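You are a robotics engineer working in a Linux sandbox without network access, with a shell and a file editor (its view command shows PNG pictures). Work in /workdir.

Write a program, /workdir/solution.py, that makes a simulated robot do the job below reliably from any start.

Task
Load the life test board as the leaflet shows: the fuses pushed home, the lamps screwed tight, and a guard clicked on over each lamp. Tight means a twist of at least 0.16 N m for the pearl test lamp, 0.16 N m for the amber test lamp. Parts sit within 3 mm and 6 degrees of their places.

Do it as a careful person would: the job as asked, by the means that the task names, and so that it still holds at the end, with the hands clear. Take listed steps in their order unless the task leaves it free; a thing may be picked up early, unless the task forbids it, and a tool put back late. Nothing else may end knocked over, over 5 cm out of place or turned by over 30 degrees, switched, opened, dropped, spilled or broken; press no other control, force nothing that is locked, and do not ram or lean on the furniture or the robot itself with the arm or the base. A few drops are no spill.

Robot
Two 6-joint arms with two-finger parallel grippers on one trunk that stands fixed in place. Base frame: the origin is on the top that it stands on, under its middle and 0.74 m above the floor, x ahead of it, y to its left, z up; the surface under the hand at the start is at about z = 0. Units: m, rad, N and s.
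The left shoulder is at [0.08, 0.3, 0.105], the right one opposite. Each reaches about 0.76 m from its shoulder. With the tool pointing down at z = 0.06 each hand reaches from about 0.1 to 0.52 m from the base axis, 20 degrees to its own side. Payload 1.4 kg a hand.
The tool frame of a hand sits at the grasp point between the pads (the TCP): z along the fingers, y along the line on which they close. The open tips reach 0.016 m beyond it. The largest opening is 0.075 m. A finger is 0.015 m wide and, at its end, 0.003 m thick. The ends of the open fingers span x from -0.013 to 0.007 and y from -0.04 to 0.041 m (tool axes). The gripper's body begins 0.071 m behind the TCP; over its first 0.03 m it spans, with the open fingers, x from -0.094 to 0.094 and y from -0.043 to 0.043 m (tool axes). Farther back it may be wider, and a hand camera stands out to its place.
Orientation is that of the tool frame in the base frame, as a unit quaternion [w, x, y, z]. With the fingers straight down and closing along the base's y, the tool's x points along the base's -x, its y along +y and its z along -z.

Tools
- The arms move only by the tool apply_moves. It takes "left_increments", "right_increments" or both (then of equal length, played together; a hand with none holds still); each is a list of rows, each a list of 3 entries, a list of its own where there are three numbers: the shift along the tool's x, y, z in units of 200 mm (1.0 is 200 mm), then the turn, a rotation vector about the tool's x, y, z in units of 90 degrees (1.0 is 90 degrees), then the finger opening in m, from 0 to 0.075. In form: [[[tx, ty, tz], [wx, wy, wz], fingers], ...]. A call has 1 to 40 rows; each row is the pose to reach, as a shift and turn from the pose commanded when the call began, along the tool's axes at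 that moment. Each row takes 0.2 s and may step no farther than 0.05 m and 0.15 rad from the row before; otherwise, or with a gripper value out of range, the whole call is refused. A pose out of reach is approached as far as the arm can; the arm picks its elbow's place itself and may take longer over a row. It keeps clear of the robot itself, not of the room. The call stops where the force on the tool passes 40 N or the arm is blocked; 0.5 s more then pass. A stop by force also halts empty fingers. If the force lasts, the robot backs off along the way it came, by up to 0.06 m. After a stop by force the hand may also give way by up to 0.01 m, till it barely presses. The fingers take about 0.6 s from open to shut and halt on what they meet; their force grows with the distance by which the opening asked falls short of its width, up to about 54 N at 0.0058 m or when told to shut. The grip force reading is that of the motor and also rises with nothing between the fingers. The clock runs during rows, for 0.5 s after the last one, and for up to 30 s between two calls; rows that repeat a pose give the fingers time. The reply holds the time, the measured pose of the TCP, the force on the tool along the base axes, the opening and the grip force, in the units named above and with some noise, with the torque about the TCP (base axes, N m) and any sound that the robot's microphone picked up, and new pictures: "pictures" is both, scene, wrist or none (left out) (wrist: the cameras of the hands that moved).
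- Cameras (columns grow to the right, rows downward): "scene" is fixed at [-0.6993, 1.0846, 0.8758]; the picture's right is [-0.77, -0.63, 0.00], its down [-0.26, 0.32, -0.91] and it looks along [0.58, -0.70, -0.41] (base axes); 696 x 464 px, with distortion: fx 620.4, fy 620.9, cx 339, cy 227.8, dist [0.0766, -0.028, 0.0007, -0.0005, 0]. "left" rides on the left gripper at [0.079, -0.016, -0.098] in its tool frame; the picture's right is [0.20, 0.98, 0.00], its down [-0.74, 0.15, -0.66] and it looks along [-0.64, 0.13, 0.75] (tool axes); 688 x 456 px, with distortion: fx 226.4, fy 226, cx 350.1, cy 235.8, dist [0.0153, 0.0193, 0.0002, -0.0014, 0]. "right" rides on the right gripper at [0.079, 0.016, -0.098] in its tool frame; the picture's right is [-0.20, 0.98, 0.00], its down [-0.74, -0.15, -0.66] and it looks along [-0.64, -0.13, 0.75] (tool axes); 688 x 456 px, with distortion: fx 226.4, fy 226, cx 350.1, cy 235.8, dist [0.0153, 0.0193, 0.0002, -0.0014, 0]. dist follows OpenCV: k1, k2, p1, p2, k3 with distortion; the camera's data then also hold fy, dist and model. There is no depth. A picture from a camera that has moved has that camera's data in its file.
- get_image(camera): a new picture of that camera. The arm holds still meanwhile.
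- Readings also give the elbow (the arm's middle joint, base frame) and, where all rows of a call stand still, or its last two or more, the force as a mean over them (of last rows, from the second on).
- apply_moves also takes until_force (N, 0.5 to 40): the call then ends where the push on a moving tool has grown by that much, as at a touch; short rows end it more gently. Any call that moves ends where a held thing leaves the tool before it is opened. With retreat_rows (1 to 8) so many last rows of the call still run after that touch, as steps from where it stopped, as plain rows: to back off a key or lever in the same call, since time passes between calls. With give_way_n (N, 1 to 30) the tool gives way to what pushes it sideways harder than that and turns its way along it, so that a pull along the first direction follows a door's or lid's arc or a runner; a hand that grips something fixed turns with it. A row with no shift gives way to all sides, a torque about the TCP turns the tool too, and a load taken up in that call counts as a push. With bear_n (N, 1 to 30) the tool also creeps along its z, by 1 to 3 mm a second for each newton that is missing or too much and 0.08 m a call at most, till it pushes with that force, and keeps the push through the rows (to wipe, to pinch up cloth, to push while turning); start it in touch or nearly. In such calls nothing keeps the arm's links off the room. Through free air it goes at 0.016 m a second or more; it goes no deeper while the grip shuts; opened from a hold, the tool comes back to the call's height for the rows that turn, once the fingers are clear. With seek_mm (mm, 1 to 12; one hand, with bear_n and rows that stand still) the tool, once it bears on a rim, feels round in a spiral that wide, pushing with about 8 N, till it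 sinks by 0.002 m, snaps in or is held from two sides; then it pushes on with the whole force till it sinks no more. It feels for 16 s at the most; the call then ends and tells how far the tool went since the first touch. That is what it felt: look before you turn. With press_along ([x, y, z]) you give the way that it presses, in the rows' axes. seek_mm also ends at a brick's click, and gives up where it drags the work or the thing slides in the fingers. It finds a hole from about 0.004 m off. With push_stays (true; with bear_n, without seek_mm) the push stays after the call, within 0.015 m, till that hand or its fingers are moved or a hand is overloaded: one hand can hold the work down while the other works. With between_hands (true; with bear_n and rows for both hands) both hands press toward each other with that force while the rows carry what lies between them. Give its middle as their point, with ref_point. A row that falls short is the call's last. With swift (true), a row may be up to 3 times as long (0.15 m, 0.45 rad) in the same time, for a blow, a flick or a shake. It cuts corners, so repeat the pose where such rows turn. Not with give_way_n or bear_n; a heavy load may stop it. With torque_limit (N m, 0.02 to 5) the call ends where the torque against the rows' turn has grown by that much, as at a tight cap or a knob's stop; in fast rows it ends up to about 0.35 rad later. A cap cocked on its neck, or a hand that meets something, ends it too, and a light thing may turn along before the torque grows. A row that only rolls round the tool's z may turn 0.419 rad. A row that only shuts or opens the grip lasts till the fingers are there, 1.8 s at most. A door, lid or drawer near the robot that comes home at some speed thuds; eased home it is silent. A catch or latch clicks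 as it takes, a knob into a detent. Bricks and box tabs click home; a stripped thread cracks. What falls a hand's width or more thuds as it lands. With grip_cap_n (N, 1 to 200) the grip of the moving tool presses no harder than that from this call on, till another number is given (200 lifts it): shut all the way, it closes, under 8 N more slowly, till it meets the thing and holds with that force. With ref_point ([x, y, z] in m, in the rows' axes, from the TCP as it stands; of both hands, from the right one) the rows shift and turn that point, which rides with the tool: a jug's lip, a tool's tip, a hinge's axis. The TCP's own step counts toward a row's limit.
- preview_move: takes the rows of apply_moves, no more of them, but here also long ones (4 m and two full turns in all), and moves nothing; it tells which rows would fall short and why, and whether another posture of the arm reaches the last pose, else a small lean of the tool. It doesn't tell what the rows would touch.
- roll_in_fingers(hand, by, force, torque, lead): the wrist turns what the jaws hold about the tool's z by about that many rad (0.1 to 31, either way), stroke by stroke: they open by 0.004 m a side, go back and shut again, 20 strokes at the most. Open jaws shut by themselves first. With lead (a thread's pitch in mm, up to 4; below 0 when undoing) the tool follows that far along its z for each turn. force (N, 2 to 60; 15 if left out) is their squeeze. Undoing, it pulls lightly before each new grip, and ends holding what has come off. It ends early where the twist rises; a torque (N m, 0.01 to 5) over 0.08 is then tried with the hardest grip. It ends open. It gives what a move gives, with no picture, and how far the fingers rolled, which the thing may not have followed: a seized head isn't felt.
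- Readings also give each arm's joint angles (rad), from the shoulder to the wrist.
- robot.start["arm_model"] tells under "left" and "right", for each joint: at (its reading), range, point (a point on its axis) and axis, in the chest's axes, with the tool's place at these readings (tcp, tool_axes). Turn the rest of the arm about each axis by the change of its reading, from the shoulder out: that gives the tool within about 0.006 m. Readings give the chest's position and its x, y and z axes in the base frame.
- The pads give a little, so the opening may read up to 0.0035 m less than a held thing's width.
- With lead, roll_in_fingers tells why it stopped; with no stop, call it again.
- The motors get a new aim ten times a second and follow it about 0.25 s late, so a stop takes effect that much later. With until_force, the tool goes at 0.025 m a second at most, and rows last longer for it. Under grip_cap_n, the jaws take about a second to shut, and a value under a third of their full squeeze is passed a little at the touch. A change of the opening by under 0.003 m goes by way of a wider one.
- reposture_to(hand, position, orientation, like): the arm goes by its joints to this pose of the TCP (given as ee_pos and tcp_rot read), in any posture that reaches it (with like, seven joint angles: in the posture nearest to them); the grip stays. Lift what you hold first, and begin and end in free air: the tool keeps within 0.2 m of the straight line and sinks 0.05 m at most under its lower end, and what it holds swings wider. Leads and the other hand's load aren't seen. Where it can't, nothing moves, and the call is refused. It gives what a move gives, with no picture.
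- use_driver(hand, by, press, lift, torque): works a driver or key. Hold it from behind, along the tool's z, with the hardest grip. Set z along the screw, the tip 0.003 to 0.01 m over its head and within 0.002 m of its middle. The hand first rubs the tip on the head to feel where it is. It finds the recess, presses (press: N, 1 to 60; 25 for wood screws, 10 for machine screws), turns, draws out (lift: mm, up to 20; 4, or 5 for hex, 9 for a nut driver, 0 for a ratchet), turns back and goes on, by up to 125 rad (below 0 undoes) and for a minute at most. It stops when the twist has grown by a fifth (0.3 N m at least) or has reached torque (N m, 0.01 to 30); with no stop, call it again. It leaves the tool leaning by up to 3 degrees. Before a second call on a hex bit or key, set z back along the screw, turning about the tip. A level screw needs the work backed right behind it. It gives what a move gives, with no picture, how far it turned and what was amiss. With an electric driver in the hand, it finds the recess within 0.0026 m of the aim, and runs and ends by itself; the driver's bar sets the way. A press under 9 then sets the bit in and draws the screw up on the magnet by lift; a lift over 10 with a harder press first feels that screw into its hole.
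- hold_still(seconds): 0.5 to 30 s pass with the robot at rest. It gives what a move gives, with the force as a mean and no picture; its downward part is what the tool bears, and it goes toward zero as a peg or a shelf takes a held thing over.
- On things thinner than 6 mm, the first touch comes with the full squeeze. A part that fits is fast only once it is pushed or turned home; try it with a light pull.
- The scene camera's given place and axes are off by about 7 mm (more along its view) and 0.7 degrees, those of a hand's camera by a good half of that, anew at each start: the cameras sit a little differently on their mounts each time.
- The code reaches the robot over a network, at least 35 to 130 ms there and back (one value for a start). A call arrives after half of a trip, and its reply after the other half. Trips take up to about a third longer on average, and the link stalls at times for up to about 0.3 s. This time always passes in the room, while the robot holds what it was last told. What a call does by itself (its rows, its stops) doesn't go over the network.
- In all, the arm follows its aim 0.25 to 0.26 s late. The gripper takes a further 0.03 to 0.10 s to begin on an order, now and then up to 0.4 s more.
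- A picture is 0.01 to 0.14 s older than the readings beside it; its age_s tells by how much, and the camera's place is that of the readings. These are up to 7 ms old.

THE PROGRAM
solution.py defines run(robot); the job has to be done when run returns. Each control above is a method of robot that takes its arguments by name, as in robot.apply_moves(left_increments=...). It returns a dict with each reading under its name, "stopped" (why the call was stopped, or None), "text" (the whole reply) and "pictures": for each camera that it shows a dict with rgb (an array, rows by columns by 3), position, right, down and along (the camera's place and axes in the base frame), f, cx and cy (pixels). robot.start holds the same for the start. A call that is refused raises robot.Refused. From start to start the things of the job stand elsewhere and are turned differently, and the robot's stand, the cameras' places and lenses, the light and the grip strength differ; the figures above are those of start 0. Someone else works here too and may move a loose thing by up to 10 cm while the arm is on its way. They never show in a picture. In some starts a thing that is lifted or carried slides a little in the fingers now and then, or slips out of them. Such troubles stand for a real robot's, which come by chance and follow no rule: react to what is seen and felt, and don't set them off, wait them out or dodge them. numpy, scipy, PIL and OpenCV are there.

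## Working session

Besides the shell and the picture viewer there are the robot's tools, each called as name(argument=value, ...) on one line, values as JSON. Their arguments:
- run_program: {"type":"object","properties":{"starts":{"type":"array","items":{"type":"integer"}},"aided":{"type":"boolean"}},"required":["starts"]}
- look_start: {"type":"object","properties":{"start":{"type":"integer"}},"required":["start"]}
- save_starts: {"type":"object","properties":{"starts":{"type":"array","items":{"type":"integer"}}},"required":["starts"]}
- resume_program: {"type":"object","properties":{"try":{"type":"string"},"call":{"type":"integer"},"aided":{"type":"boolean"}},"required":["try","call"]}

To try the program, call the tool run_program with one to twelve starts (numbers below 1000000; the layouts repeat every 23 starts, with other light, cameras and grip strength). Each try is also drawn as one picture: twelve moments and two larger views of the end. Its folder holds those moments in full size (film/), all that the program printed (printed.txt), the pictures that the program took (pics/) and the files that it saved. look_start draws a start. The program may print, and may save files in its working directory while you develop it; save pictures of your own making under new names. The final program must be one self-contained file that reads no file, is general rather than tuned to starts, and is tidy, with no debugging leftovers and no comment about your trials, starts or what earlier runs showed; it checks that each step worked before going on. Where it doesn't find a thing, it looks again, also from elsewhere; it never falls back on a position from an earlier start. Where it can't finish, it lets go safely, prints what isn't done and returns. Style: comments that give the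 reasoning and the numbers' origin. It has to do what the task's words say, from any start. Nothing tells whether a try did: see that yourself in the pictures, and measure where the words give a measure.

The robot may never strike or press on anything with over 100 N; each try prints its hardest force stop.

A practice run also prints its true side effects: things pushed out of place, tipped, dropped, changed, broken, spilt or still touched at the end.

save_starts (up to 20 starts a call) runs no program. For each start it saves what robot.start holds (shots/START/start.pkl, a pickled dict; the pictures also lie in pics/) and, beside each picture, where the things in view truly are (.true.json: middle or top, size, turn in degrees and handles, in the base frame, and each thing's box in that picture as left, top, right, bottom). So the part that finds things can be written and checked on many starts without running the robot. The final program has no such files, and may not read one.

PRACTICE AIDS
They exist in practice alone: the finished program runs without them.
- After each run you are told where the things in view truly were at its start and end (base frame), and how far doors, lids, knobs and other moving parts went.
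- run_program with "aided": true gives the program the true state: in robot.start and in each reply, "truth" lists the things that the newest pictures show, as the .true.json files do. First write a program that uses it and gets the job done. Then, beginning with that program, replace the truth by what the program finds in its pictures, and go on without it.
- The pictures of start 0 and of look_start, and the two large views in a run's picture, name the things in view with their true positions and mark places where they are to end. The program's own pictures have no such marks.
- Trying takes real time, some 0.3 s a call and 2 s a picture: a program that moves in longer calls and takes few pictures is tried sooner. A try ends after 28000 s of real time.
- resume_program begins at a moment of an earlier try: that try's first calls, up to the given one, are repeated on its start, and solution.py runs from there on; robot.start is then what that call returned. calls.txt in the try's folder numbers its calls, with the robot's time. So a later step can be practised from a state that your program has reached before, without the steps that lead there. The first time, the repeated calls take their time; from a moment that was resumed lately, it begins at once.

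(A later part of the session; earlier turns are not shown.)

```bash
cd /workdir && cat src/c_board.py src/d_parts.py
```

```text
# ---------------------------------------------------------------- the board
# Its frame lies on the bench under its middle, x from the fuse bases to the lamp holders and
# y towards station 1. The sizes are measured in hand camera pictures taken from many sides.

BOARD_HALF = (0.065, 0.210)
BOARD_TOP = 0.022
STATION_Y = (0.16, 0.08, 0.0, -0.08, -0.16)
STATIONS = range(len(STATION_Y))
BASE_X, BASE_HALF, BASE_TOP = -0.036, 0.018, BOARD_TOP + 0.014     # fuse bases
PIN_Y, HOLE_RADIUS = 0.0095, 0.0026
HOLDER_X, HOLDER_RADIUS, HOLDER_TOP = 0.024, 0.0192, BOARD_TOP + 0.0273   # lamp holders
BORE_RADIUS, BORE_TOP = 0.0142, BOARD_TOP + 0.024
FLANGE_RADIUS, FLANGE_TOP = 0.0257, BOARD_TOP + 0.005


def board_edges(eye, fused=(), lamped=(), guarded=()):
    """The board's edges, without those that the parts at the named stations cover."""
    edges = []
    w, l = BOARD_HALF
    for s in (1, -1):
        for a, b, out, count in (([s * w, -l], [s * w, l], [s, 0, 0], 40),
                                 ([-w, s * l], [w, s * l], [0, s, 0], 14)):
            # The brown top meets either the green mat or the board's own shaded side.
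            facing = np.dot(eye[:2] - a, out[:2])
            if facing < 0 or facing > 0.04:
                colour = REDDISH if facing < 0 else np.array([0.9, -0.3, 0.0])
                edges.append(line_edge(a + [BOARD_TOP], b + [BOARD_TOP], out, colour, count, 0.03))
    for station, y in enumerate(STATION_Y):
        top = np.array([BASE_X, y, BASE_TOP])
        for out in np.array([[1, 0, 0], [-1, 0, 0], [0, 1, 0], [0, -1, 0]]):
            middle, side = top + BASE_HALF * out, BASE_HALF * np.array([-out[1], out[0], 0])
            edges.append(line_edge(middle - side, middle + side, out, BRIGHT, 6))
        if station not in fused:
            edges += [arc_edge(top + [0, s * PIN_Y, 0], HOLE_RADIUS, DARK, 8) for s in (1, -1)]
        away = np.arctan2(y - eye[1], HOLDER_X - eye[0])
        if station not in guarded:
            edges.append(arc_edge([HOLDER_X, y, HOLDER_TOP], HOLDER_RADIUS, BRIGHT, 24))
            edges.append(arc_edge([HOLDER_X, y, FLANGE_TOP], FLANGE_RADIUS, BRIGHT, 12, away + np.pi, 1.7))
        if station not in lamped:
            edges.append(arc_edge([HOLDER_X, y, BORE_TOP], BORE_RADIUS, [0, 0, -1], 12, away, 1.5))
    return np.vstack(edges)


def board_guesses(picture, cell=0.004):
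    """Likely board poses: a brown slab on green with two rows of pale spots."""
    places, rgb, seen = top_view(picture, BOARD_TOP + 0.006, cell)
    red, green, blue = np.moveaxis(rgb, -1, 0)
    mat = seen & is_colour(rgb, "green")
    brown = seen & (red > 1.10 * green + 3) & (red < 2.1 * green) & (blue > 0.55 * green)
    pale = seen & ~mat & ~brown & (green > 120)
    u, v = np.meshgrid(*[np.arange(-n, n + 1) * cell for n in (40, 64)], indexing="ij")
    guesses = []
    for yaw in np.arange(-24, 25, 4) * DEG:
        x, y = u * np.cos(yaw) + v * np.sin(yaw), v * np.cos(yaw) - u * np.sin(yaw)
        beyond = np.maximum(np.abs(x) - BOARD_HALF[0], np.abs(y) - BOARD_HALF[1])
        aside = np.abs(y[..., None] - STATION_Y).min(-1)
        base = (aside < BASE_HALF) & (np.abs(x - BASE_X) < BASE_HALF)
        holder = np.hypot(aside, x - HOLDER_X) < FLANGE_RADIUS
        slab, border = (beyond < 0) * 1.0, ((beyond > 0) & (beyond < 0.02)) * 1.0
        bare = slab * ~(base | holder)
        kernels = ((brown, bare - 1.5 * base - holder - border), (mat, 0.5 * border - slab),
                   (pale, base + 0.5 * holder - 0.5 * bare))
        score = sum(cv2.filter2D(kind.astype(np.float32), -1, kernel, borderType=cv2.BORDER_CONSTANT)
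                    for kind, kernel in kernels)
        guesses += [(value, places[i, j], yaw) for value, i, j in peaks(score, 3, 10, 250)]
    kept = []
    for _, place, yaw in sorted(guesses, key=lambda g: -g[0]):
        if all(norm(place[:2] - T[:2, 3]) > 0.04 for T in kept):
            kept.append(shift(place[0], place[1], 0) @ turn("z", yaw))
    return kept[:3]


def find_board(picture):
    """Best fit of the board in a picture whose pose is known only roughly, or None."""
    fits = []
    for guess in board_guesses(picture):
        centre = inv(picture.pose) @ guess
        # The hand may lean by some degrees from its reading, so several leans are tried.
        for lean in ((0, 0), (4, 0), (-4, 0), (0, 4), (0, -4)):
            fits.append(Fit(picture, board_edges, lambda x: centre @ twist(x), [0.02] * 3 + [0.1] * 3,
                            (12, 10, 8, 6, 4, 3, 2), start=np.r_[0, 0, 0, np.array(lean) * DEG, 0]))
            if fits[-1].share > 0.85:
                break
    return max(fits, key=lambda f: f.score, default=None)


# ---------------------------------------------------------------- the parts
# A part's frame lies at its foot, with z up its axis. Sizes are fitted to close-up pictures.
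# For keeping clear, a body is a few solids: boxes (pose, half sizes) rounded off by a radius.

DOWN = turn("y", np.pi)    # fingers straight down, closing along y, the camera on the robot's side
FALLEN_RISE = 0.025        # the lift that frees a part which lies on its side


def solid(T, z_low, z_high, half_x=0.0, half_y=0.0, radius=0.0):
    return T @ shift(0, 0, (z_low + z_high) / 2), np.array([half_x, half_y, (z_high - z_low) / 2]), radius


class Part:
    """Each kind of part states:

    name, and COLOURS at stations 1 to 5 as the leaflet shows them;
    REST_Z, the height of its foot where it is laid out, and FREE_RISE, the lift that frees it there;
    RANGE, how far it may stand from the middle of its fellows, even after being moved by 0.1 m;
    SEAT, its foot's x and z on the board, and SEAT_RISE, the lift that frees it there;
    GRIP_Z, the height at which it is held, and NIP, the tool's x and z of that point;
    YAWS and TILTS of the tool about that point, and BALLS (z, radius) that enclose it in the hand;
    FEWEST_POINTS of its outline that a picture has to show, and their LEAST_SHARE of those in view;
    LYING, the height of that point and the tilt of its axis when it has fallen over;
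    BLOB, the radius of the patch of colour round that point.
    """

    YAWS = np.arange(-180, 180, 15) * DEG
    FALLEN_TILTS = np.array([-90, -70, -58, -52, -44, -36, 0, 12, 24, 36, 44, 52, 58, 70, 90]) * DEG
    ROUND = True       # so that it may stand turned any way
    SNAPS = True       # it clicks home under PUSH (N), and is not screwed in
    SQUEEZE = 25       # N: ample for a part's weight and a lamp's twist, and gentle on glass
    LEAST_SHARE = 0.55

    def __init__(self, colour, T):
        self.colour, self.pose = colour, T
        self.rise = self.FREE_RISE
        self.station = None      # the station that it stands on
        self.done = False
        self.waiting = False     # set down on the way to its station
        self.quality = 0.0       # of the sighting that gave its pose
        self.evidence = 0.0      # of all sightings

    def __str__(self):
        return f"{self.colour} {self.name}"

    @property
    def grip_point(self):
        return apply(self.pose, self.GRIP_Z * UP)

    @property
    def fallen(self):
        return self.pose is not None and tilt_of(self.pose) > DEG

    @property
    def tilts(self):
        return self.FALLEN_TILTS if self.fallen else self.TILTS

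    @property
    def nip(self):
        return self.NIP

    @classmethod
    def lying(cls, grip_point, heading):
        return shift(*grip_point) @ turn("z", heading) @ turn("y", cls.LYING[1]) @ shift(0, 0, -cls.GRIP_Z)

    def grasp(self, yaw, tilt):
        """The tool's pose in the part's frame."""
        return shift(0, 0, self.GRIP_Z) @ turn("z", yaw) @ turn("y", -tilt) @ DOWN @ shift(-self.nip[0], 0, -self.nip[1])

    def fit(self, picture, T, spread, reaches, hidden=None):
        """Fit the part near the pose T; spread is that of its grip point and its turn, in base axes."""
        camera, centre = inv(picture.pose), apply(T, self.GRIP_Z * UP)
        return Fit(picture, lambda eye: self.edges(eye, tilt_of(T) > 0.5), lambda x: camera @ about(centre, twist(x)) @ T,
                   spread, reaches, hidden=hidden)

    def upright(self, T):
        """The pose of a standing part that has its grip point where T has it."""
        return shift(*apply(T, self.GRIP_Z * UP) - self.GRIP_Z * UP) @ turn("z", 0 if self.ROUND else yaw_of(T))

    def cover(self, picture, mask, T):
        """Mark in a mask what the part hides at the pose T."""
        local = inv(picture.pose) @ T
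        picture.cover(mask, apply(local, self.edges(inv(local)[:3, 3], True)[:, :3]), 2)

    def is_shown(self, picture, fit):
        """Whether a fit is this part: most of its outline is there, and its colour within."""
        edges = fit.edges[fit.visible]
        if fit.count < self.FEWEST_POINTS or fit.share < Part.LEAST_SHARE:
            return False
        within = picture.pixels(apply(fit.pose, self.within(edges)))
        return is_colour(picture.sample(within), self.colour).mean() > 0.4

    def is_gone(self, picture):
        """Whether a picture shows the part's place well, and next to none of its colour there."""
        local = inv(picture.pose) @ self.pose
        points = apply(local, self.within(self.edges(inv(local)[:3, 3], False)))
        within = picture.pixels(points)
        if norm(local[:3, 3]) > 0.35 or points[:, 2].min() < 0.02 or picture.free(within).mean() < 0.5:
            return False
        return is_colour(picture.sample(within[picture.free(within)]), self.colour).mean() < 0.1

    def within(self, edges):
        """Points well inside the outline."""
        return (edges[:, :3] + self.GRIP_Z * UP) / 2

    def rack(self):
        """Solids for the piece of its rack around the part."""
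        return []


class Fuse(Part):
    name, COLOURS = "fuse", ("red", "blue", "red", "red", "blue")
    REST_Z, FREE_RISE, RANGE = 0.005, 0.020, 0.22
    SEAT, SEAT_RISE = (BASE_X, BASE_TOP - 0.012), 0.015      # its pins are 12 mm long
    GRIP_Z, NIP = 0.027, (-0.002, 0.007)
    YAWS, TILTS = np.array([0, 90, -90, 180]) * DEG, np.array([0, 10, 20, 30, 40, -10, -20]) * DEG
    BALLS = ((0.009, 0.011), (0.024, 0.017))
    FEWEST_POINTS, ROUND = 16, False
    PUSH, SQUEEZE = 18, 40       # the pads' friction has to bear the push
    LYING, BLOB = (0.007, 90 * DEG), 0.012

    @property
    def nip(self):
        """A fallen fuse is so low that only the very tips get at it."""
        return (0.0, 0.015) if self.fallen else self.NIP

    def width(self, grasp):
        return 0.030 if abs(grasp[1, 1]) > 0.7 else 0.014

    def opening(self, grasp):
        """Lengthwise, the fingers have to go down the 18 mm gaps between the fuses."""
        return 0.041 if abs(grasp[1, 1]) > 0.7 else 0.032

    def solids(self):
        return [solid(self.pose, 0, 0.036, 0.007, 0.015)]

    def rack(self):
        return [solid(self.pose, 0, 0.009, 0.015, 0.024)]

    def edges(self, eye, bare):
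        """The body is a box with rounded edges."""
        colour, rounding = REDDISH if self.colour == "red" else BLUISH, 0.0016
        centre, half, axes = 0.0246 * UP, np.array([0.0067, 0.0148, 0.0122]) - rounding, np.eye(3)
        edges = []
        for i, count in enumerate((4, 7, 6)):
            for s, t in ((1, 1), (1, -1), (-1, 1), (-1, -1)):
                a, b = s * axes[i - 1], t * axes[i - 2]
                points = centre + (a + b + np.linspace(-0.8, 0.8, count)[:, None] * axes[i]) * half
                edges.append(crease_edge(eye, points, axes[i], a, b, colour))
        edges = np.vstack(edges)
        normal = unit(np.cross(edges[:, 3:6], eye - edges[:, :3]))
        edges[:, 6:9] = normal * np.sign((normal * edges[:, 6:9]).sum(1))[:, None]
        edges[:, :3] += rounding * edges[:, 6:9]
        return edges

    def within(self, edges):
        """Near the outline, for the top bears white lettering."""
        return edges[:, :3] - 0.002 * edges[:, 6:9]

    @classmethod
    def guesses(cls, picture, cell=0.003):
        places, rgb, seen = top_view(picture, cls.REST_Z + 0.025, cell)
        for colour in ("red", "blue"):
            score = cv2.GaussianBlur((seen & is_colour(rgb, colour)).astype(np.float32), None, 0.009 / cell)
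            for _, i, j in peaks(score, 7, 9, 0.3):
                at = shift(*places[i, j, :2], cls.REST_Z)
                yield colour, [at @ turn("z", yaw * DEG) for yaw in (0, 25, -25, 55, -55, 90)]


class Lamp(Part):
    name, COLOURS = "lamp", ("pearl", "amber", "pearl", "pearl", "amber")
    REST_Z, FREE_RISE, RANGE = 0.005, 0.026, 0.25
    SEAT, SEAT_RISE = (HOLDER_X, HOLDER_TOP - 0.0173), 0.021    # where it meets the thread
    GRIP_Z, NIP = 0.064, (-0.002, 0.002)                        # the bulb's middle
    THREAD, LEAD = 0.009, 0.0036 / (2 * np.pi)                 # how far it screws in, and per rad
    TILTS = np.arange(0, 41, 8) * DEG
    BALLS = ((0.011, 0.014), (0.035, 0.016), (0.064, 0.0245))
    FEWEST_POINTS, SNAPS = 18, False
    LYING, BLOB = (0.024, 79 * DEG), 0.022

    def width(self, grasp):
        return 0.049

    def opening(self, grasp):
        return 0.068

    def solids(self):
        return [solid(self.pose, 0.012, 0.05, radius=0.015), solid(self.pose, 0.06, 0.064, radius=0.0245)]

    def rack(self):
        return [solid(self.pose, 0, 0.018, 0.05, 0.05)]

    def edges(self, eye, bare):
        """Glass and metal are lighter or darker than what lies behind them, as the light falls."""
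        centre, radius = self.GRIP_Z * UP, 0.0241
        neck = ((0.0129, 0.008), (0.0129, 0.028), (0.0152, 0.038), (0.0202, 0.050))[0 if bare else 2:]
        edges = [cone_edge(eye, low, high, ANY_STEP, 4) for low, high in zip(neck, neck[1:])]
        if bare:
            edges.append(rim_edge(eye, 0.0127, 0.0078, -1, 1, ANY_STEP, 24))
        edges = np.vstack(edges)
        behind_bulb = norm(np.cross(unit(edges[:, :3] - eye), centre - eye)) < radius
        bulb = ball_edge(eye, centre, radius, ANY_STEP, 40)
        return np.vstack([edges[~behind_bulb], bulb[bulb[:, 8] > -0.45]])

    @classmethod
    def guesses(cls, picture, cell=0.004):
        places, rgb, seen = top_view(picture, cls.REST_Z + cls.GRIP_Z, cell)
        for colour in ("pearl", "amber"):
            mask = (seen & is_colour(rgb, colour)).astype(np.float32)
            score = cv2.GaussianBlur(mask, None, 0.012 / cell) - 0.7 * cv2.GaussianBlur(mask, None, 0.035 / cell)
            for _, i, j in peaks(score, 14, 10, 0.33):
                at = shift(*places[i, j, :2], cls.REST_Z)
                away = unit(places[i, j] - picture.pose[:3, 3]) * [1, 1, 0]
                yield colour, [shift(*s * away) @ at for s in (0, 0.02, -0.02)]


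class Guard(Part):
    name, COLOURS = "guard", ("black",) * 5
    REST_Z, FREE_RISE, RANGE = 0.0, 0.010, 0.40
    SEAT, SEAT_RISE = (HOLDER_X, BOARD_TOP), 0.093      # its ring has to pass the bulb's top
    GRIP_Z, NIP = 0.108, (0.0015, 0.012)                # the fingertips hold the knob, clear of its flange
    TILTS = np.array([0, 10, 18, 24, 30, 36, 42]) * DEG
    BALLS = ((0.016, 0.033), (0.045, 0.031), (0.072, 0.030))
    FALLEN_TILTS = Part.FALLEN_TILTS[Part.FALLEN_TILTS >= 0]     # else the fingers' flare meets the flange
    FEWEST_POINTS, LEAST_SHARE = 30, 0.45               # wires and lamp hide some of the ring
    PUSH = 10
    LYING, BLOB = (0.028, 90 * DEG), 0.010

    def __str__(self):
        return self.name

    def width(self, grasp):
        return 0.018

    def opening(self, grasp):
        return 0.044

    def solids(self):
        return [solid(self.pose, 0.01, 0.07, radius=0.030), solid(self.pose, 0.09, 0.105, radius=0.012)]

    def edges(self, eye, bare):
        """Only the black ring and knob count; the wires mirror the mat.

        Lit from above they are as bright as the mat in the shade, but less green.
        """
        colour = [0.3, -1.0, 0.0]
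        rims = ((0.0291, 0, -1, 1, 32), (0.0291, 0.0112, 1, 1, 32), (0.0261, 0, -1, -1, 24), (0.0261, 0.0112, 1, -1, 24),
                (0.0118, 0.0942, -1, 1, 20), (0.0088, 0.1136, 1, 1, 20))
        return np.vstack([rim_edge(eye, radius, z, up, out, colour, count) for radius, z, up, out, count in rims]
                         + [cone_edge(eye, (0.0291, 0), (0.0291, 0.0112), colour, 2),
                            cone_edge(eye, (0.0088, 0.105), (0.0088, 0.1136), colour, 3)])

    def cover(self, picture, mask, T):
        """A cage hides next to nothing."""

    def within(self, edges):
        on_ring = edges[:, 2:3] < 0.05
        return np.where(on_ring, unit(edges[:, :3] * [1, 1, 0]) * 0.0276 + 0.0056 * UP, 0.103 * UP)

    @classmethod
    def guesses(cls, picture, cell=0.003):
        places, rgb, seen = top_view(picture, 0.006, cell)
        radius = norm(np.moveaxis(np.mgrid[-16:17, -16:17], 0, -1)) * cell
        ring, around = np.abs(radius - 0.028) < 0.004, (radius < 0.018) | (np.abs(radius - 0.043) < 0.005)
        black = (seen & is_colour(rgb, "black")).astype(np.float32)
        score = cv2.filter2D(black, -1, ring / ring.sum() - around / around.sum())
        for _, i, j in peaks(score, 10, 12, 0.2):
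            yield "black", [shift(*places[i, j, :2], cls.REST_Z)]


KINDS = (Fuse, Lamp, Guard)    # in the leaflet's order


def find_parts(picture, kind):
    """The parts of a kind that a picture shows standing as they were laid out."""
    found = []
    for colour, guesses in kind.guesses(picture):
        part, fits = kind(colour, None), []
        for guess in guesses:
            fits.append(part.fit(picture, guess, [0.015, 0.015, 0.0015, 0.01, 0.01, 0.4], (9, 6, 4, 3, 2)))
            if fits[-1].share > 0.85:
                break
        fit = max(fits, key=lambda f: f.score)
        if part.is_shown(picture, fit):
            part.pose = part.upright(picture.pose @ fit.pose)
            part.evidence = fit.share ** 2 * fit.count / len(fit.edges)
            part.quality = part.evidence / norm(fit.pose[:3, 3]) ** 2
            found.append(part)
    return found
```

```bash
cd /workdir && cat src/e_arm.py
```

```text
# ---------------------------------------------------------------- the arms

JOINTS = [0, 1, 3, 4, 5, 6]          # the third of the seven readings is no joint
WIDE_OPEN = 0.075

# The hand cameras as built, in the tool frame, and how far (in their own axes) they may sit off.
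MOUNT = {"left": pose(rot([-0.6012, -0.4864, 1.3032]), [0.0785, -0.0162, -0.0983]),
         "right": pose(rot([-0.5165, -0.6306, 1.6895]), [0.0785, 0.0162, -0.0983])}
MOUNT_SPREAD = np.array([0.0025, 0.0025, 0.0045, 0.0045, 0.0045, 0.0045])

# Outlines of the right hand's fingers as its camera sees them, measured in pictures at several
# openings; the left hand is its mirror image. Each is: the finger's side, the way out along y,
# and corners in mm in the tool frame, y counted from the pad.
FINGER_OUTLINES = (
    (-1, -1, [[6.4, -2.8, 12.3], [6.5, -7.0, -12.1], [6.6, -15.3, -32.1], [6.4, -22.5, -49.0],
              [1.8, -27.5, -65.0]]),
    (1, 1, [[6.1, 3.5, 13.6], [6.4, 7.9, -12.2], [6.5, 19.4, -39.8], [6.3, 25.6, -54.3],
            [6.2, 25.6, -60.2]]),
    (-1, 1, [[5.0, 0.0, 15.4], [-4.4, 0.3, 15.2], [-17.8, 0.2, 0.9], [-47.7, -1.7, -32.9]]),
    (1, -1, [[5.0, 0.7, 16.0], [-4.6, 0.5, 15.6], [-17.3, 0.5, 1.1], [-58.8, 3.3, -44.8]]))
FINGER_TIPS = {-1: [6.0, -1.0, 15.3], 1: [6.4, 1.3, 14.5]}
# A finger as a convex body (mm, y outward from the pad): a wedge that flares away from the camera.
FINGER_BODY = np.array([[6.5, 0, 16], [6.5, 3, 16], [-5, 0, 16], [-5, 3, 16], [-18, 0, 1], [6.5, 26, -54],
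                        [6.5, 26, -71], [6.5, 0, -71], [-82, 0, -71], [-82, 15, -71]]) / 1000

# Friction lets each joint come to rest this far behind its aim, give or take 0.004 (rad, measured
# from moves in free air), and by a share of that after a short nudge.
SLACK = np.array([0.006, 0.0135, 0.0155, 0.012, 0.0095, 0.012])
NUDGE_SHARE = np.array([1, 1, 0.6, 0.85, 1, 0.85])
# The joints' stiffness in N m / rad, from how far they give when the tool presses.
STIFFNESS = np.array([80.0, 80.0, 80.0, 10.0, 10.0, 10.0])


def finger_edges(hand, opening):
    edges = []
    for side, out, corners in FINGER_OUTLINES:
        # A pad's far edge shows only while the camera looks onto that pad.
        if out != side and (opening < 0.01 or opening / 2 - side * MOUNT["right"][1, 3] < 0.008):
            continue
        corners = np.array(corners) / 1000 + [0, side * opening / 2, 0]
        edges += [line_edge(a, b, [0, out, 0], DARK, 5, 0.15) for a, b in zip(corners, corners[1:])]
    for side, tip in FINGER_TIPS.items():
        place = np.array(tip) / 1000 + [0, side * opening / 2, 0]
        edges.append(np.tile(np.r_[place, 0, 1, 0, 0.7, 0, 0.7, DARK], (3, 1)))
    edges = np.vstack(edges)
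    if hand == "left":
        edges[:, [1, 4, 7]] *= -1
    return edges


class Chain:
    """Kinematics of one arm, sized by the robot's own model of it. All of it takes stacks.

    The joint angles used here are: the azimuth of the arm's plane, three bends in that plane (the
    first from the vertical), the swing of the tool out of the plane, and its roll.
    """

    def __init__(self, start, hand):
        model = start["arm_model"][hand]
        chest = pose(nearest_rotation(np.array(start["chest axes"]).T), start["chest position"])
        points = apply(chest, np.array(model["point"])[JOINTS])
        axes = unit(np.array(model["axis"])[JOINTS]) @ chest[:3, :3].T
        tool = chest @ pose(nearest_rotation(np.array(model["tool_axes"]).T), model["tcp"])
        wrist = points[5] + axes[5] * ((points[4] - points[5]) @ axes[5])   # where the last two axes meet
        self.foot = points[0] * [1, 1, 0]
        self.shoulder = np.array([norm((points[1] - points[0])[:2]), points[1, 2]])
        self.lengths = norm(np.diff([points[1], points[2], points[3], wrist], axis=0))
        self.wrist = apply(inv(tool), wrist)
        q = self.solve(tool)
        signs = np.sign((self.rates(q)[3:].T * axes).sum(1))
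        travel = (np.array(model["range"]).T - model["at"])[:, JOINTS]
        self.low, self.high = np.sort(q + signs * travel, axis=0)
        self.low[2] = max(self.low[2], 0.4)    # a nearly straight elbow steers badly

    def corners(self, q):
        """Shoulder, elbow, the forearm's end and the wrist."""
        bends = np.cumsum(q[..., 1:4], -1)
        links = self.lengths[:, None] * np.stack([np.sin(bends), np.cos(bends)], -1)
        flat = self.shoulder + np.cumsum(np.insert(links, 0, 0, -2), -2)
        out, up = flat[..., 0], flat[..., 1]
        return self.foot + np.stack([out * np.cos(q[..., :1]), out * np.sin(q[..., :1]), up], -1)

    def forward(self, q):
        T = turn("z", q[..., 0]) @ turn("y", q[..., 1:4].sum(-1)) @ turn("x", q[..., 4]) @ turn("z", q[..., 5])
        T[..., :3, 3] = self.corners(q)[..., 3, :] - T[..., :3, :3] @ self.wrist
        return T

    def solve(self, T):
        """Joint angles for a pose, whatever their ranges; beyond reach the elbow comes out straight."""
        x, y, z = np.moveaxis(apply(T, self.wrist) - self.foot, -1, 0)
        azimuth = np.arctan2(y, x)
        T = turn("z", -azimuth) @ T
        pitch = np.arctan2(T[..., 0, 2], T[..., 2, 2]) % (2 * np.pi)
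        T = turn("y", -pitch) @ T
        upper, fore, last = self.lengths
        out = np.hypot(x, y) - last * np.sin(pitch) - self.shoulder[0]
        up = z - last * np.cos(pitch) - self.shoulder[1]
        elbow = np.arccos(np.clip((out ** 2 + up ** 2 - upper ** 2 - fore ** 2) / (2 * upper * fore), -1, 1))
        shoulder = np.arctan2(out, up) - np.arctan2(fore * np.sin(elbow), upper + fore * np.cos(elbow))
        return np.stack([azimuth, shoulder, elbow, pitch - shoulder - elbow,
                         np.arctan2(-T[..., 1, 2], T[..., 2, 2]), np.arctan2(-T[..., 0, 1], T[..., 0, 0])], -1)

    def rates(self, q, point=(0, 0, 0)):
        """How a point of the tool shifts, and the tool turns, with each joint."""
        T, plane = self.forward(q), turn("z", q[0]) @ turn("y", q[1:4].sum())
        points = np.vstack([self.foot, self.corners(q)[[0, 1, 2, 3, 3]]])
        axes = np.array([UP] + [plane[:3, 1]] * 3 + [plane[:3, 0], T[:3, 2]])
        return np.vstack([np.cross(axes, apply(T, point) - points).T, axes.T])

    def margin(self, q, joints=slice(6)):
        """How far (rad) the joints are from their ends, and the wrist from the base's axis (0.1 per cm)."""
        wrist_out = norm((self.corners(q)[..., 3, :] - self.foot)[..., :2])
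        return np.minimum(np.minimum(q - self.low, self.high - q)[..., joints].min(-1), 10 * (wrist_out - 0.05))


class Calibration:
    """Kalman filter for where tool and camera truly are, given the motors' readings.

    The state holds, six numbers each: the joints' zero errors, their play, the error of the arm's
    base, that of the camera's mount, and a rest that holds only nearby (flex and load).
    Poses count in the frame in which the board was first seen, hence the wide spread of the base.
    """

    ZERO, PLAY, BASE, CAMERA, LOCAL = (slice(6 * i, 6 * i + 6) for i in range(5))
    LOCAL_SPREAD = np.array([0.0006] * 3 + [0.003] * 3)

    def __init__(self, chain, hand):
        self.chain, self.hand = chain, hand
        self.x = np.zeros(30)
        self.covariance = np.diag(np.r_[0.02, 0.02, 0.03, 0.04, 0.04, 0.05, [0.004] * 6,
                                        0.015, 0.015, 0.005, 0.012, 0.012, 0.05,
                                        MOUNT_SPREAD, self.LOCAL_SPREAD] ** 2)
        self.finger_views = self.board_views = 0

    def base(self, x=None):
        return about(self.chain.foot, twist((self.x if x is None else x)[self.BASE]))

    def tool(self, q, heading=0.0, x=None):
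        """heading: the way in which each joint turned last, from -1 to 1."""
        x = self.x if x is None else x
        return self.base(x) @ self.chain.forward(q + x[self.ZERO] + x[self.PLAY] * heading) @ twist(x[self.LOCAL])

    def joints(self, tool, heading=0.0):
        x = self.x
        return self.chain.solve(inv(self.base()) @ tool @ inv(twist(x[self.LOCAL]))) - x[self.ZERO] - x[self.PLAY] * heading

    def mount(self, x=None):
        return MOUNT[self.hand] @ twist((self.x if x is None else x)[self.CAMERA])

    def forget_local(self, turned):
        """The local rest fades as the joints turn on (rad)."""
        keep = np.ones(30)
        keep[self.LOCAL] = fade = np.exp(-0.05 - turned / 0.5)
        self.x = self.x * keep
        self.covariance = self.covariance * np.outer(keep, keep)
        self.covariance[self.LOCAL, self.LOCAL] += np.diag((1 - fade ** 2) * self.LOCAL_SPREAD ** 2)

    def learn(self, place, fit_with):
        """Update from a model whose pose in the camera's frame is place(state).

        fit_with(place, spread) fits that model and gives the fit, or None if it is no good.
        """
        expected = place(self.x)
        _, H = jacobian(lambda x: difference(place(x), expected), self.x)
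        fit = fit_with(lambda d: moved(expected, d), 4 * H @ self.covariance @ H.T)
        if fit is None:
            return None
        # The errors of neighbouring edge points go together, so a fit counts as 40 points at most.
        information = fit.information * min(1, 40 / fit.count)
        prior, x = np.linalg.inv(self.covariance), self.x
        for _ in range(2):
            d, H = jacobian(lambda v: difference(place(v), expected), x)
            covariance = np.linalg.inv(prior + H.T @ information @ H)
            x = x + covariance @ (H.T @ information @ (fit.x - d) - prior @ (x - self.x))
        self.x, self.covariance = x, (covariance + covariance.T) / 2
        return fit


class Mishap(Exception):
    """A step did not work out; the job tidies up and tries again."""


class Arm:
    """Moves one hand to true poses and takes its pictures."""

    def __init__(self, robot, hand, readings):
        self.robot, self.hand, self.readings = robot, hand, readings
        self.side = 1 if hand == "left" else -1
        self.chain = Chain(readings, hand)
        self.calibration = Calibration(self.chain, hand)
        self.q = self.read_joints()
        self.aim = self.q                # what the motors are told
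        self.aim_doubt = None            # the covariance of its error, as shift and turn of the tool
        self.heading = np.zeros(6)
        self.fingers = WIDE_OPEN         # the opening asked for
        self.held = self.hold = None     # the part in the hand, and its pose in the tool frame
        self.taken = None                # that pose when it was gripped, or when it last slid
        self.shunned = []                # postures that gave trouble, each with a cost
        self.clicks = 0                  # how often something was heard to snap in

    # -- readings

    def read_joints(self):
        """Joint angles from the tool's reading, which is finer than their own."""
        w, x, y, z = self.readings[self.hand + "_tcp_rot"]
        return self.chain.solve(pose(Rotation.from_quat([x, y, z, w]).as_matrix(), self.readings[self.hand + "_ee_pos"]))

    @property
    def opening(self):
        return self.readings[self.hand + "_grip_width"]

    @property
    def force(self):
        return np.array(self.readings[self.hand + "_ft_force"], float)

    @property
    def torque(self):
        return np.array(self.readings[self.hand + "_torque"], float)

    @property
    def twist(self):
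        """The torque against a clockwise roll of the hand."""
        return -self.torque @ self.chain.forward(self.q)[:3, 2]

    @property
    def tool(self):
        return self.calibration.tool(self.q, self.heading)

    @property
    def foot(self):
        return apply(self.calibration.base(), self.chain.foot)

    def lag(self, q):
        """The joints' slack in a posture: the shoulder's friction grows with the reach."""
        reach = norm((self.chain.corners(q)[3] - self.chain.foot)[:2])
        return SLACK * [1, 0.45 + 2.2 * reach, 1, 1, 1, 1]

    def call(self, control, **arguments):
        try:
            reply = getattr(self.robot, control)(**arguments)
        except self.robot.Refused as refusal:
            raise Mishap(f"{control} was refused: {refusal}") from refusal
        self.readings.update(reply)
        self.clicks += any(word in str(reply.get("heard")) for word in ("snap", "click"))
        q = self.read_joints()
        self.heading = np.clip(self.heading + (q - self.q) / 0.006, -1, 1)
        self.calibration.forget_local(np.abs(q - self.q).max())
        self.q = q
        return reply

    def picture(self):
        picture = Picture(self.call("get_image", camera=self.hand)["pictures"][self.hand])
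        picture.q, picture.heading, picture.opening = self.q, self.heading, self.opening
        self.orient(picture)
        return picture

    def orient(self, picture):
        """Give one of this arm's pictures its pose and gripper mask by the newest calibration."""
        mount = self.calibration.mount()
        picture.pose = self.calibration.tool(picture.q, picture.heading) @ mount
        near, far = ((FINGER_BODY + [0, picture.opening / 2, 0]) * [1, side, 1] for side in (-self.side, self.side))
        body = [[x, y, z] for x in (-0.09, 0.008) for y in (-0.07, 0.07) for z in (-0.062, -0.11)]
        picture.hidden[:] = picture.hidden_between[:] = 0
        for points in (near, far, body):
            picture.cover(picture.hidden, apply(inv(mount), points))
        # The camera sits 16 mm to one side, so only nearly shut fingers hide some of what is between them.
        if picture.opening < 0.025:
            picture.cover(picture.hidden_between, apply(inv(mount), near), 2)

    # -- reach

    def joints(self, tools):
        return self.calibration.joints(tools, self.heading)

    def joints_leaning(self, tools, anchor=(0, 0, 0), most=24 * DEG):
        """Joint angles for poses, each leant outward about a point of the tool as little as will do.

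        High up or far out, the wrist cannot bend enough to hold the fingers straight down.
        """
        centres = shift(*np.moveaxis(apply(tools, anchor), -1, 0))
        x, y, _ = np.moveaxis(apply(tools, self.chain.wrist) - self.foot, -1, 0)
        pivots = centres @ turn("z", np.arctan2(y, x))
        leans = turn("y", -np.arange(0, most + 1e-6, 1.5 * DEG))
        q = self.joints(pivots[..., None, :, :] @ leans @ (np.linalg.inv(pivots) @ tools)[..., None, :, :])
        least = np.minimum(self.chain.margin(q, slice(1, 4)), 0.03).argmax(-1)
        return np.take_along_axis(q, least[..., None, None], -2)[..., 0, :]

    # -- moves

    def relax(self):
        """Set the aim to where the arm is. Rows count from the aim, which no reading tells."""
        self.aim = np.clip(self.q, self.chain.low + 0.01, self.chain.high - 0.01)
        T = self.chain.forward(self.aim)
        x, y, z, w = Rotation.from_matrix(T[:3, :3]).as_quat().tolist()
        try:
            self.call("reposture_to", hand=self.hand, position=T[:3, 3].tolist(), orientation=[w, x, y, z],
                      like=self.readings[self.hand + "_joint angles"])
            self.aim_doubt = spread_of(0.001, 0.003)
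        except Mishap as refusal:  #D
            note("   RELAX REFUSED", refusal)  #D
            self.aim_doubt = spread_of(0.006, 0.03)  #D
        except Mishap:
            self.aim_doubt = spread_of(0.006, 0.03)

    def learn_aim(self, run, share=1.0):
        """Joints that have just run freely (rad) lag by their slack, and so tell where the aim truly is.

        The robot's aim strays from the sum of the rows by some millimetres, which is a lot for a
        nearly straight elbow. This is the update of a Kalman filter for that error.
        """
        used = np.abs(run) > 0.007
        to_joints = np.linalg.inv(self.chain.rates(self.aim))
        H = to_joints[used]
        S = H @ self.aim_doubt @ H.T + 0.004 ** 2 * np.eye(len(H))
        gain, limit = self.aim_doubt @ H.T @ np.linalg.inv(S), 3 * np.sqrt(np.diag(S))
        miss = (self.q + share * np.sign(run) * self.lag(self.q) - self.aim)[used]
        self.aim = self.aim + to_joints @ gain @ np.clip(miss, -limit, limit)
        self.aim_doubt = self.aim_doubt - gain @ H @ self.aim_doubt

    def rows(self, aims):
        aims = np.clip(aims, self.chain.low + 0.002, self.chain.high - 0.002)
        steps = inv(self.chain.forward(self.aim)) @ self.chain.forward(aims)
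        rows = [[(T[:3, 3] / 0.2).tolist(), (rotvec(T) / (np.pi / 2)).tolist(), self.fingers] for T in steps]
        return aims[-1], {self.hand + "_increments": rows}

    def admits(self, postures):
        """Whether the robot, which keeps clear of itself by rules of its own, takes these postures.

        They are tried a little more folded, as they are when the joints are led past their friction.
        """
        postures = np.array(postures) + [0, 0.02, 0.04, 0.02, 0, 0]
        way = np.linspace(self.aim, postures[0], 6)[1:-1]
        reply = self.robot.preview_move(**self.rows(np.vstack([way, postures]))[1])
        short = re.search(r"fall short: row ([\d, ]+)\(.*would meet", reply["text"])
        return not short or max(map(int, short[1].split(","))) <= len(way)

    def send(self, aims, fingers=None, **options):
        """Play joint aims as rows; gives the last reply."""
        if fingers is not None:
            self.fingers = float(np.clip(fingers, 0, WIDE_OPEN))
        aim, rows = self.rows(aims[:40])
        reply = self.call("apply_moves", **rows, **options)
        self.aim_doubt = self.aim_doubt + spread_of(0.0002 + 0.001 * norm((aim - self.aim)[:3]), 0.0004)
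        self.aim = aim
        if reply["stopped"] or "out of reach" in reply["text"]:
            self.relax()
        if reply["stopped"] and "torque grew" not in reply["stopped"]:
            raise Mishap(f"the {self.hand} arm was {reply['stopped']}")
        if reply["stopped"] or len(aims) <= 40:
            return reply
        return self.send(self.divide(self.aim, aims[40], 0.04) + list(aims[41:]), **options)

    def divide(self, a, b, pace):
        """Steps from joint angles a to b of at most pace (m), and within a row's limit of 0.15 rad."""
        speed = np.array([self.chain.rates(q) @ (b - a) for q in np.linspace(a, b, 5)])
        count = max(1, int(np.ceil(max(norm(speed[:, :3]).max() / pace, norm(speed[:, 3:]).max() / 0.14))))
        return list(np.linspace(a, b, count + 1)[1:])

    def follow(self, path, pace=0.04, pause=0, free=True, **options):
        """Run through joint angles, leading each joint by its lag, with pause rows at each.

        free: the move ends touching nothing, so that it shows how far the joints lag.
        """
        aims, q, lead = [self.aim], self.q, np.clip(self.aim - self.q, -self.lag(self.q), self.lag(self.q))
        run = np.zeros(6)      # how far each joint has turned since it last reversed
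        for goal in path:
            run = np.where((goal - q) * run < 0, 0, run) + goal - q
            lead = np.clip(lead + 10 * (goal - q), -self.lag(goal), self.lag(goal))
            aims += self.divide(aims[-1], goal + lead, pace) + [goal + lead] * pause
            q = goal
        reply = self.send(aims[1:] + aims[-1:] * 2, **options)
        if free and "out of reach" not in reply["text"]:
            self.learn_aim(run)
        return reply

    def line_to(self, goal, step=0.01):
        """Joint angles along a straight line of the tool."""
        start = self.tool
        d = difference(goal, start)
        count = int(max(norm(d[:3]) / step, norm(d[3:]) / 0.12)) + 1
        path = self.joints(np.array([moved(start, d * (i + 1) / count) for i in range(count)]))
        if self.chain.margin(path).min() < -0.03:
            raise Mishap("a pose is out of reach")
        return path

    def move(self, goal, pace=0.01, **options):
        return self.follow(self.line_to(goal, pace), pace=1.5 * pace, **options)

    def settle(self, goal, point=(0, 0, 0), tolerance=0.0007, tries=5, height=0.4):
        """Nudge the joints till a point of the tool is where it would be at the goal.

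        A joint that has to reverse ends less surely than one that goes on, and one that stays
        put adds no error at all. So the set of joints with the least expected error is moved.
        """
        weight = np.array([1, 1, height, 0.025, 0.025, 0.02])    # a degree counts as 0.4 mm
        sets = [np.array([i >> j & 1 for j in range(6)], bool) for i in range(1, 64)]
        stuck = np.zeros(6)      # further lead for the joints that have not followed
        for left in range(tries, -1, -1):
            error = weight * difference(goal @ shift(*point), self.tool @ shift(*point))
            note("      settle", -error[:3] / weight[:3] * 1e3, -error[3:] / weight[3:] / DEG, (self.aim - self.q) * 1e3)  #D
            if norm(error) < (tolerance if left else 0.003):
                return
            if not left:
                self.relax()
                raise Mishap(f"the {self.hand} hand does not get to its place")
            J = weight[:, None] * self.chain.rates(self.q, point)
            lead, best = self.aim - self.q, None
            for used in sets:
                step = np.zeros(6)
                step[used] = np.linalg.lstsq(J[:, used], error, rcond=None)[0]
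                step = used * (np.clip(self.q + step, self.chain.low + SLACK, self.chain.high - SLACK) - self.q)
                doubt = used * (np.where(step * self.heading > 0, 0.0015, 0.003) + 0.15 * np.abs(step))
                cost = ((error - J @ step) ** 2).sum() + ((J * doubt) ** 2).sum()
                if best is None or cost < best[0]:
                    best = cost, used, step
            _, used, step = best
            # The joints that are to stay are eased off a little.
            q, stuck = self.q, stuck * (stuck * step > 0)
            ahead = NUDGE_SHARE * np.sign(step) * self.lag(q) + stuck
            aims = self.divide(self.aim, q + np.where(used, step + ahead, 0.6 * lead), 0.02)
            if "out of reach" not in self.send(aims + aims[-1:] * 3)["text"]:
                self.learn_aim(self.q - q, NUDGE_SHARE)
            stuck = (stuck + 0.003 * np.sign(step)) * ((self.q - q) * step < 0.4 * step ** 2)

    def press(self, force, point):
        """Press straight down through a point of the tool with about that force (N), then ease off."""
        give = self.chain.rates(self.q, point)[:3].T @ (-force * UP) / STIFFNESS
        there, back = self.divide(self.aim, self.aim + give, 0.006), self.divide(self.aim + give, self.aim, 0.015)
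        return self.send(there + there[-1:] * 3 + back)

    def ease(self):
        """Take the lead off the joints, so that they don't drag on what the fingers meet."""
        self.send(self.divide(self.aim, self.q, 0.02))

    def grip(self, opening, **options):
        """Move the fingers, and wait till they are there or stand still."""
        self.ease()
        for _ in range(4):
            before = self.opening
            self.send([self.aim], opening, **options)
            if min(abs(self.opening - opening) / 4, abs(self.opening - before)) < 0.0005:
                break
```

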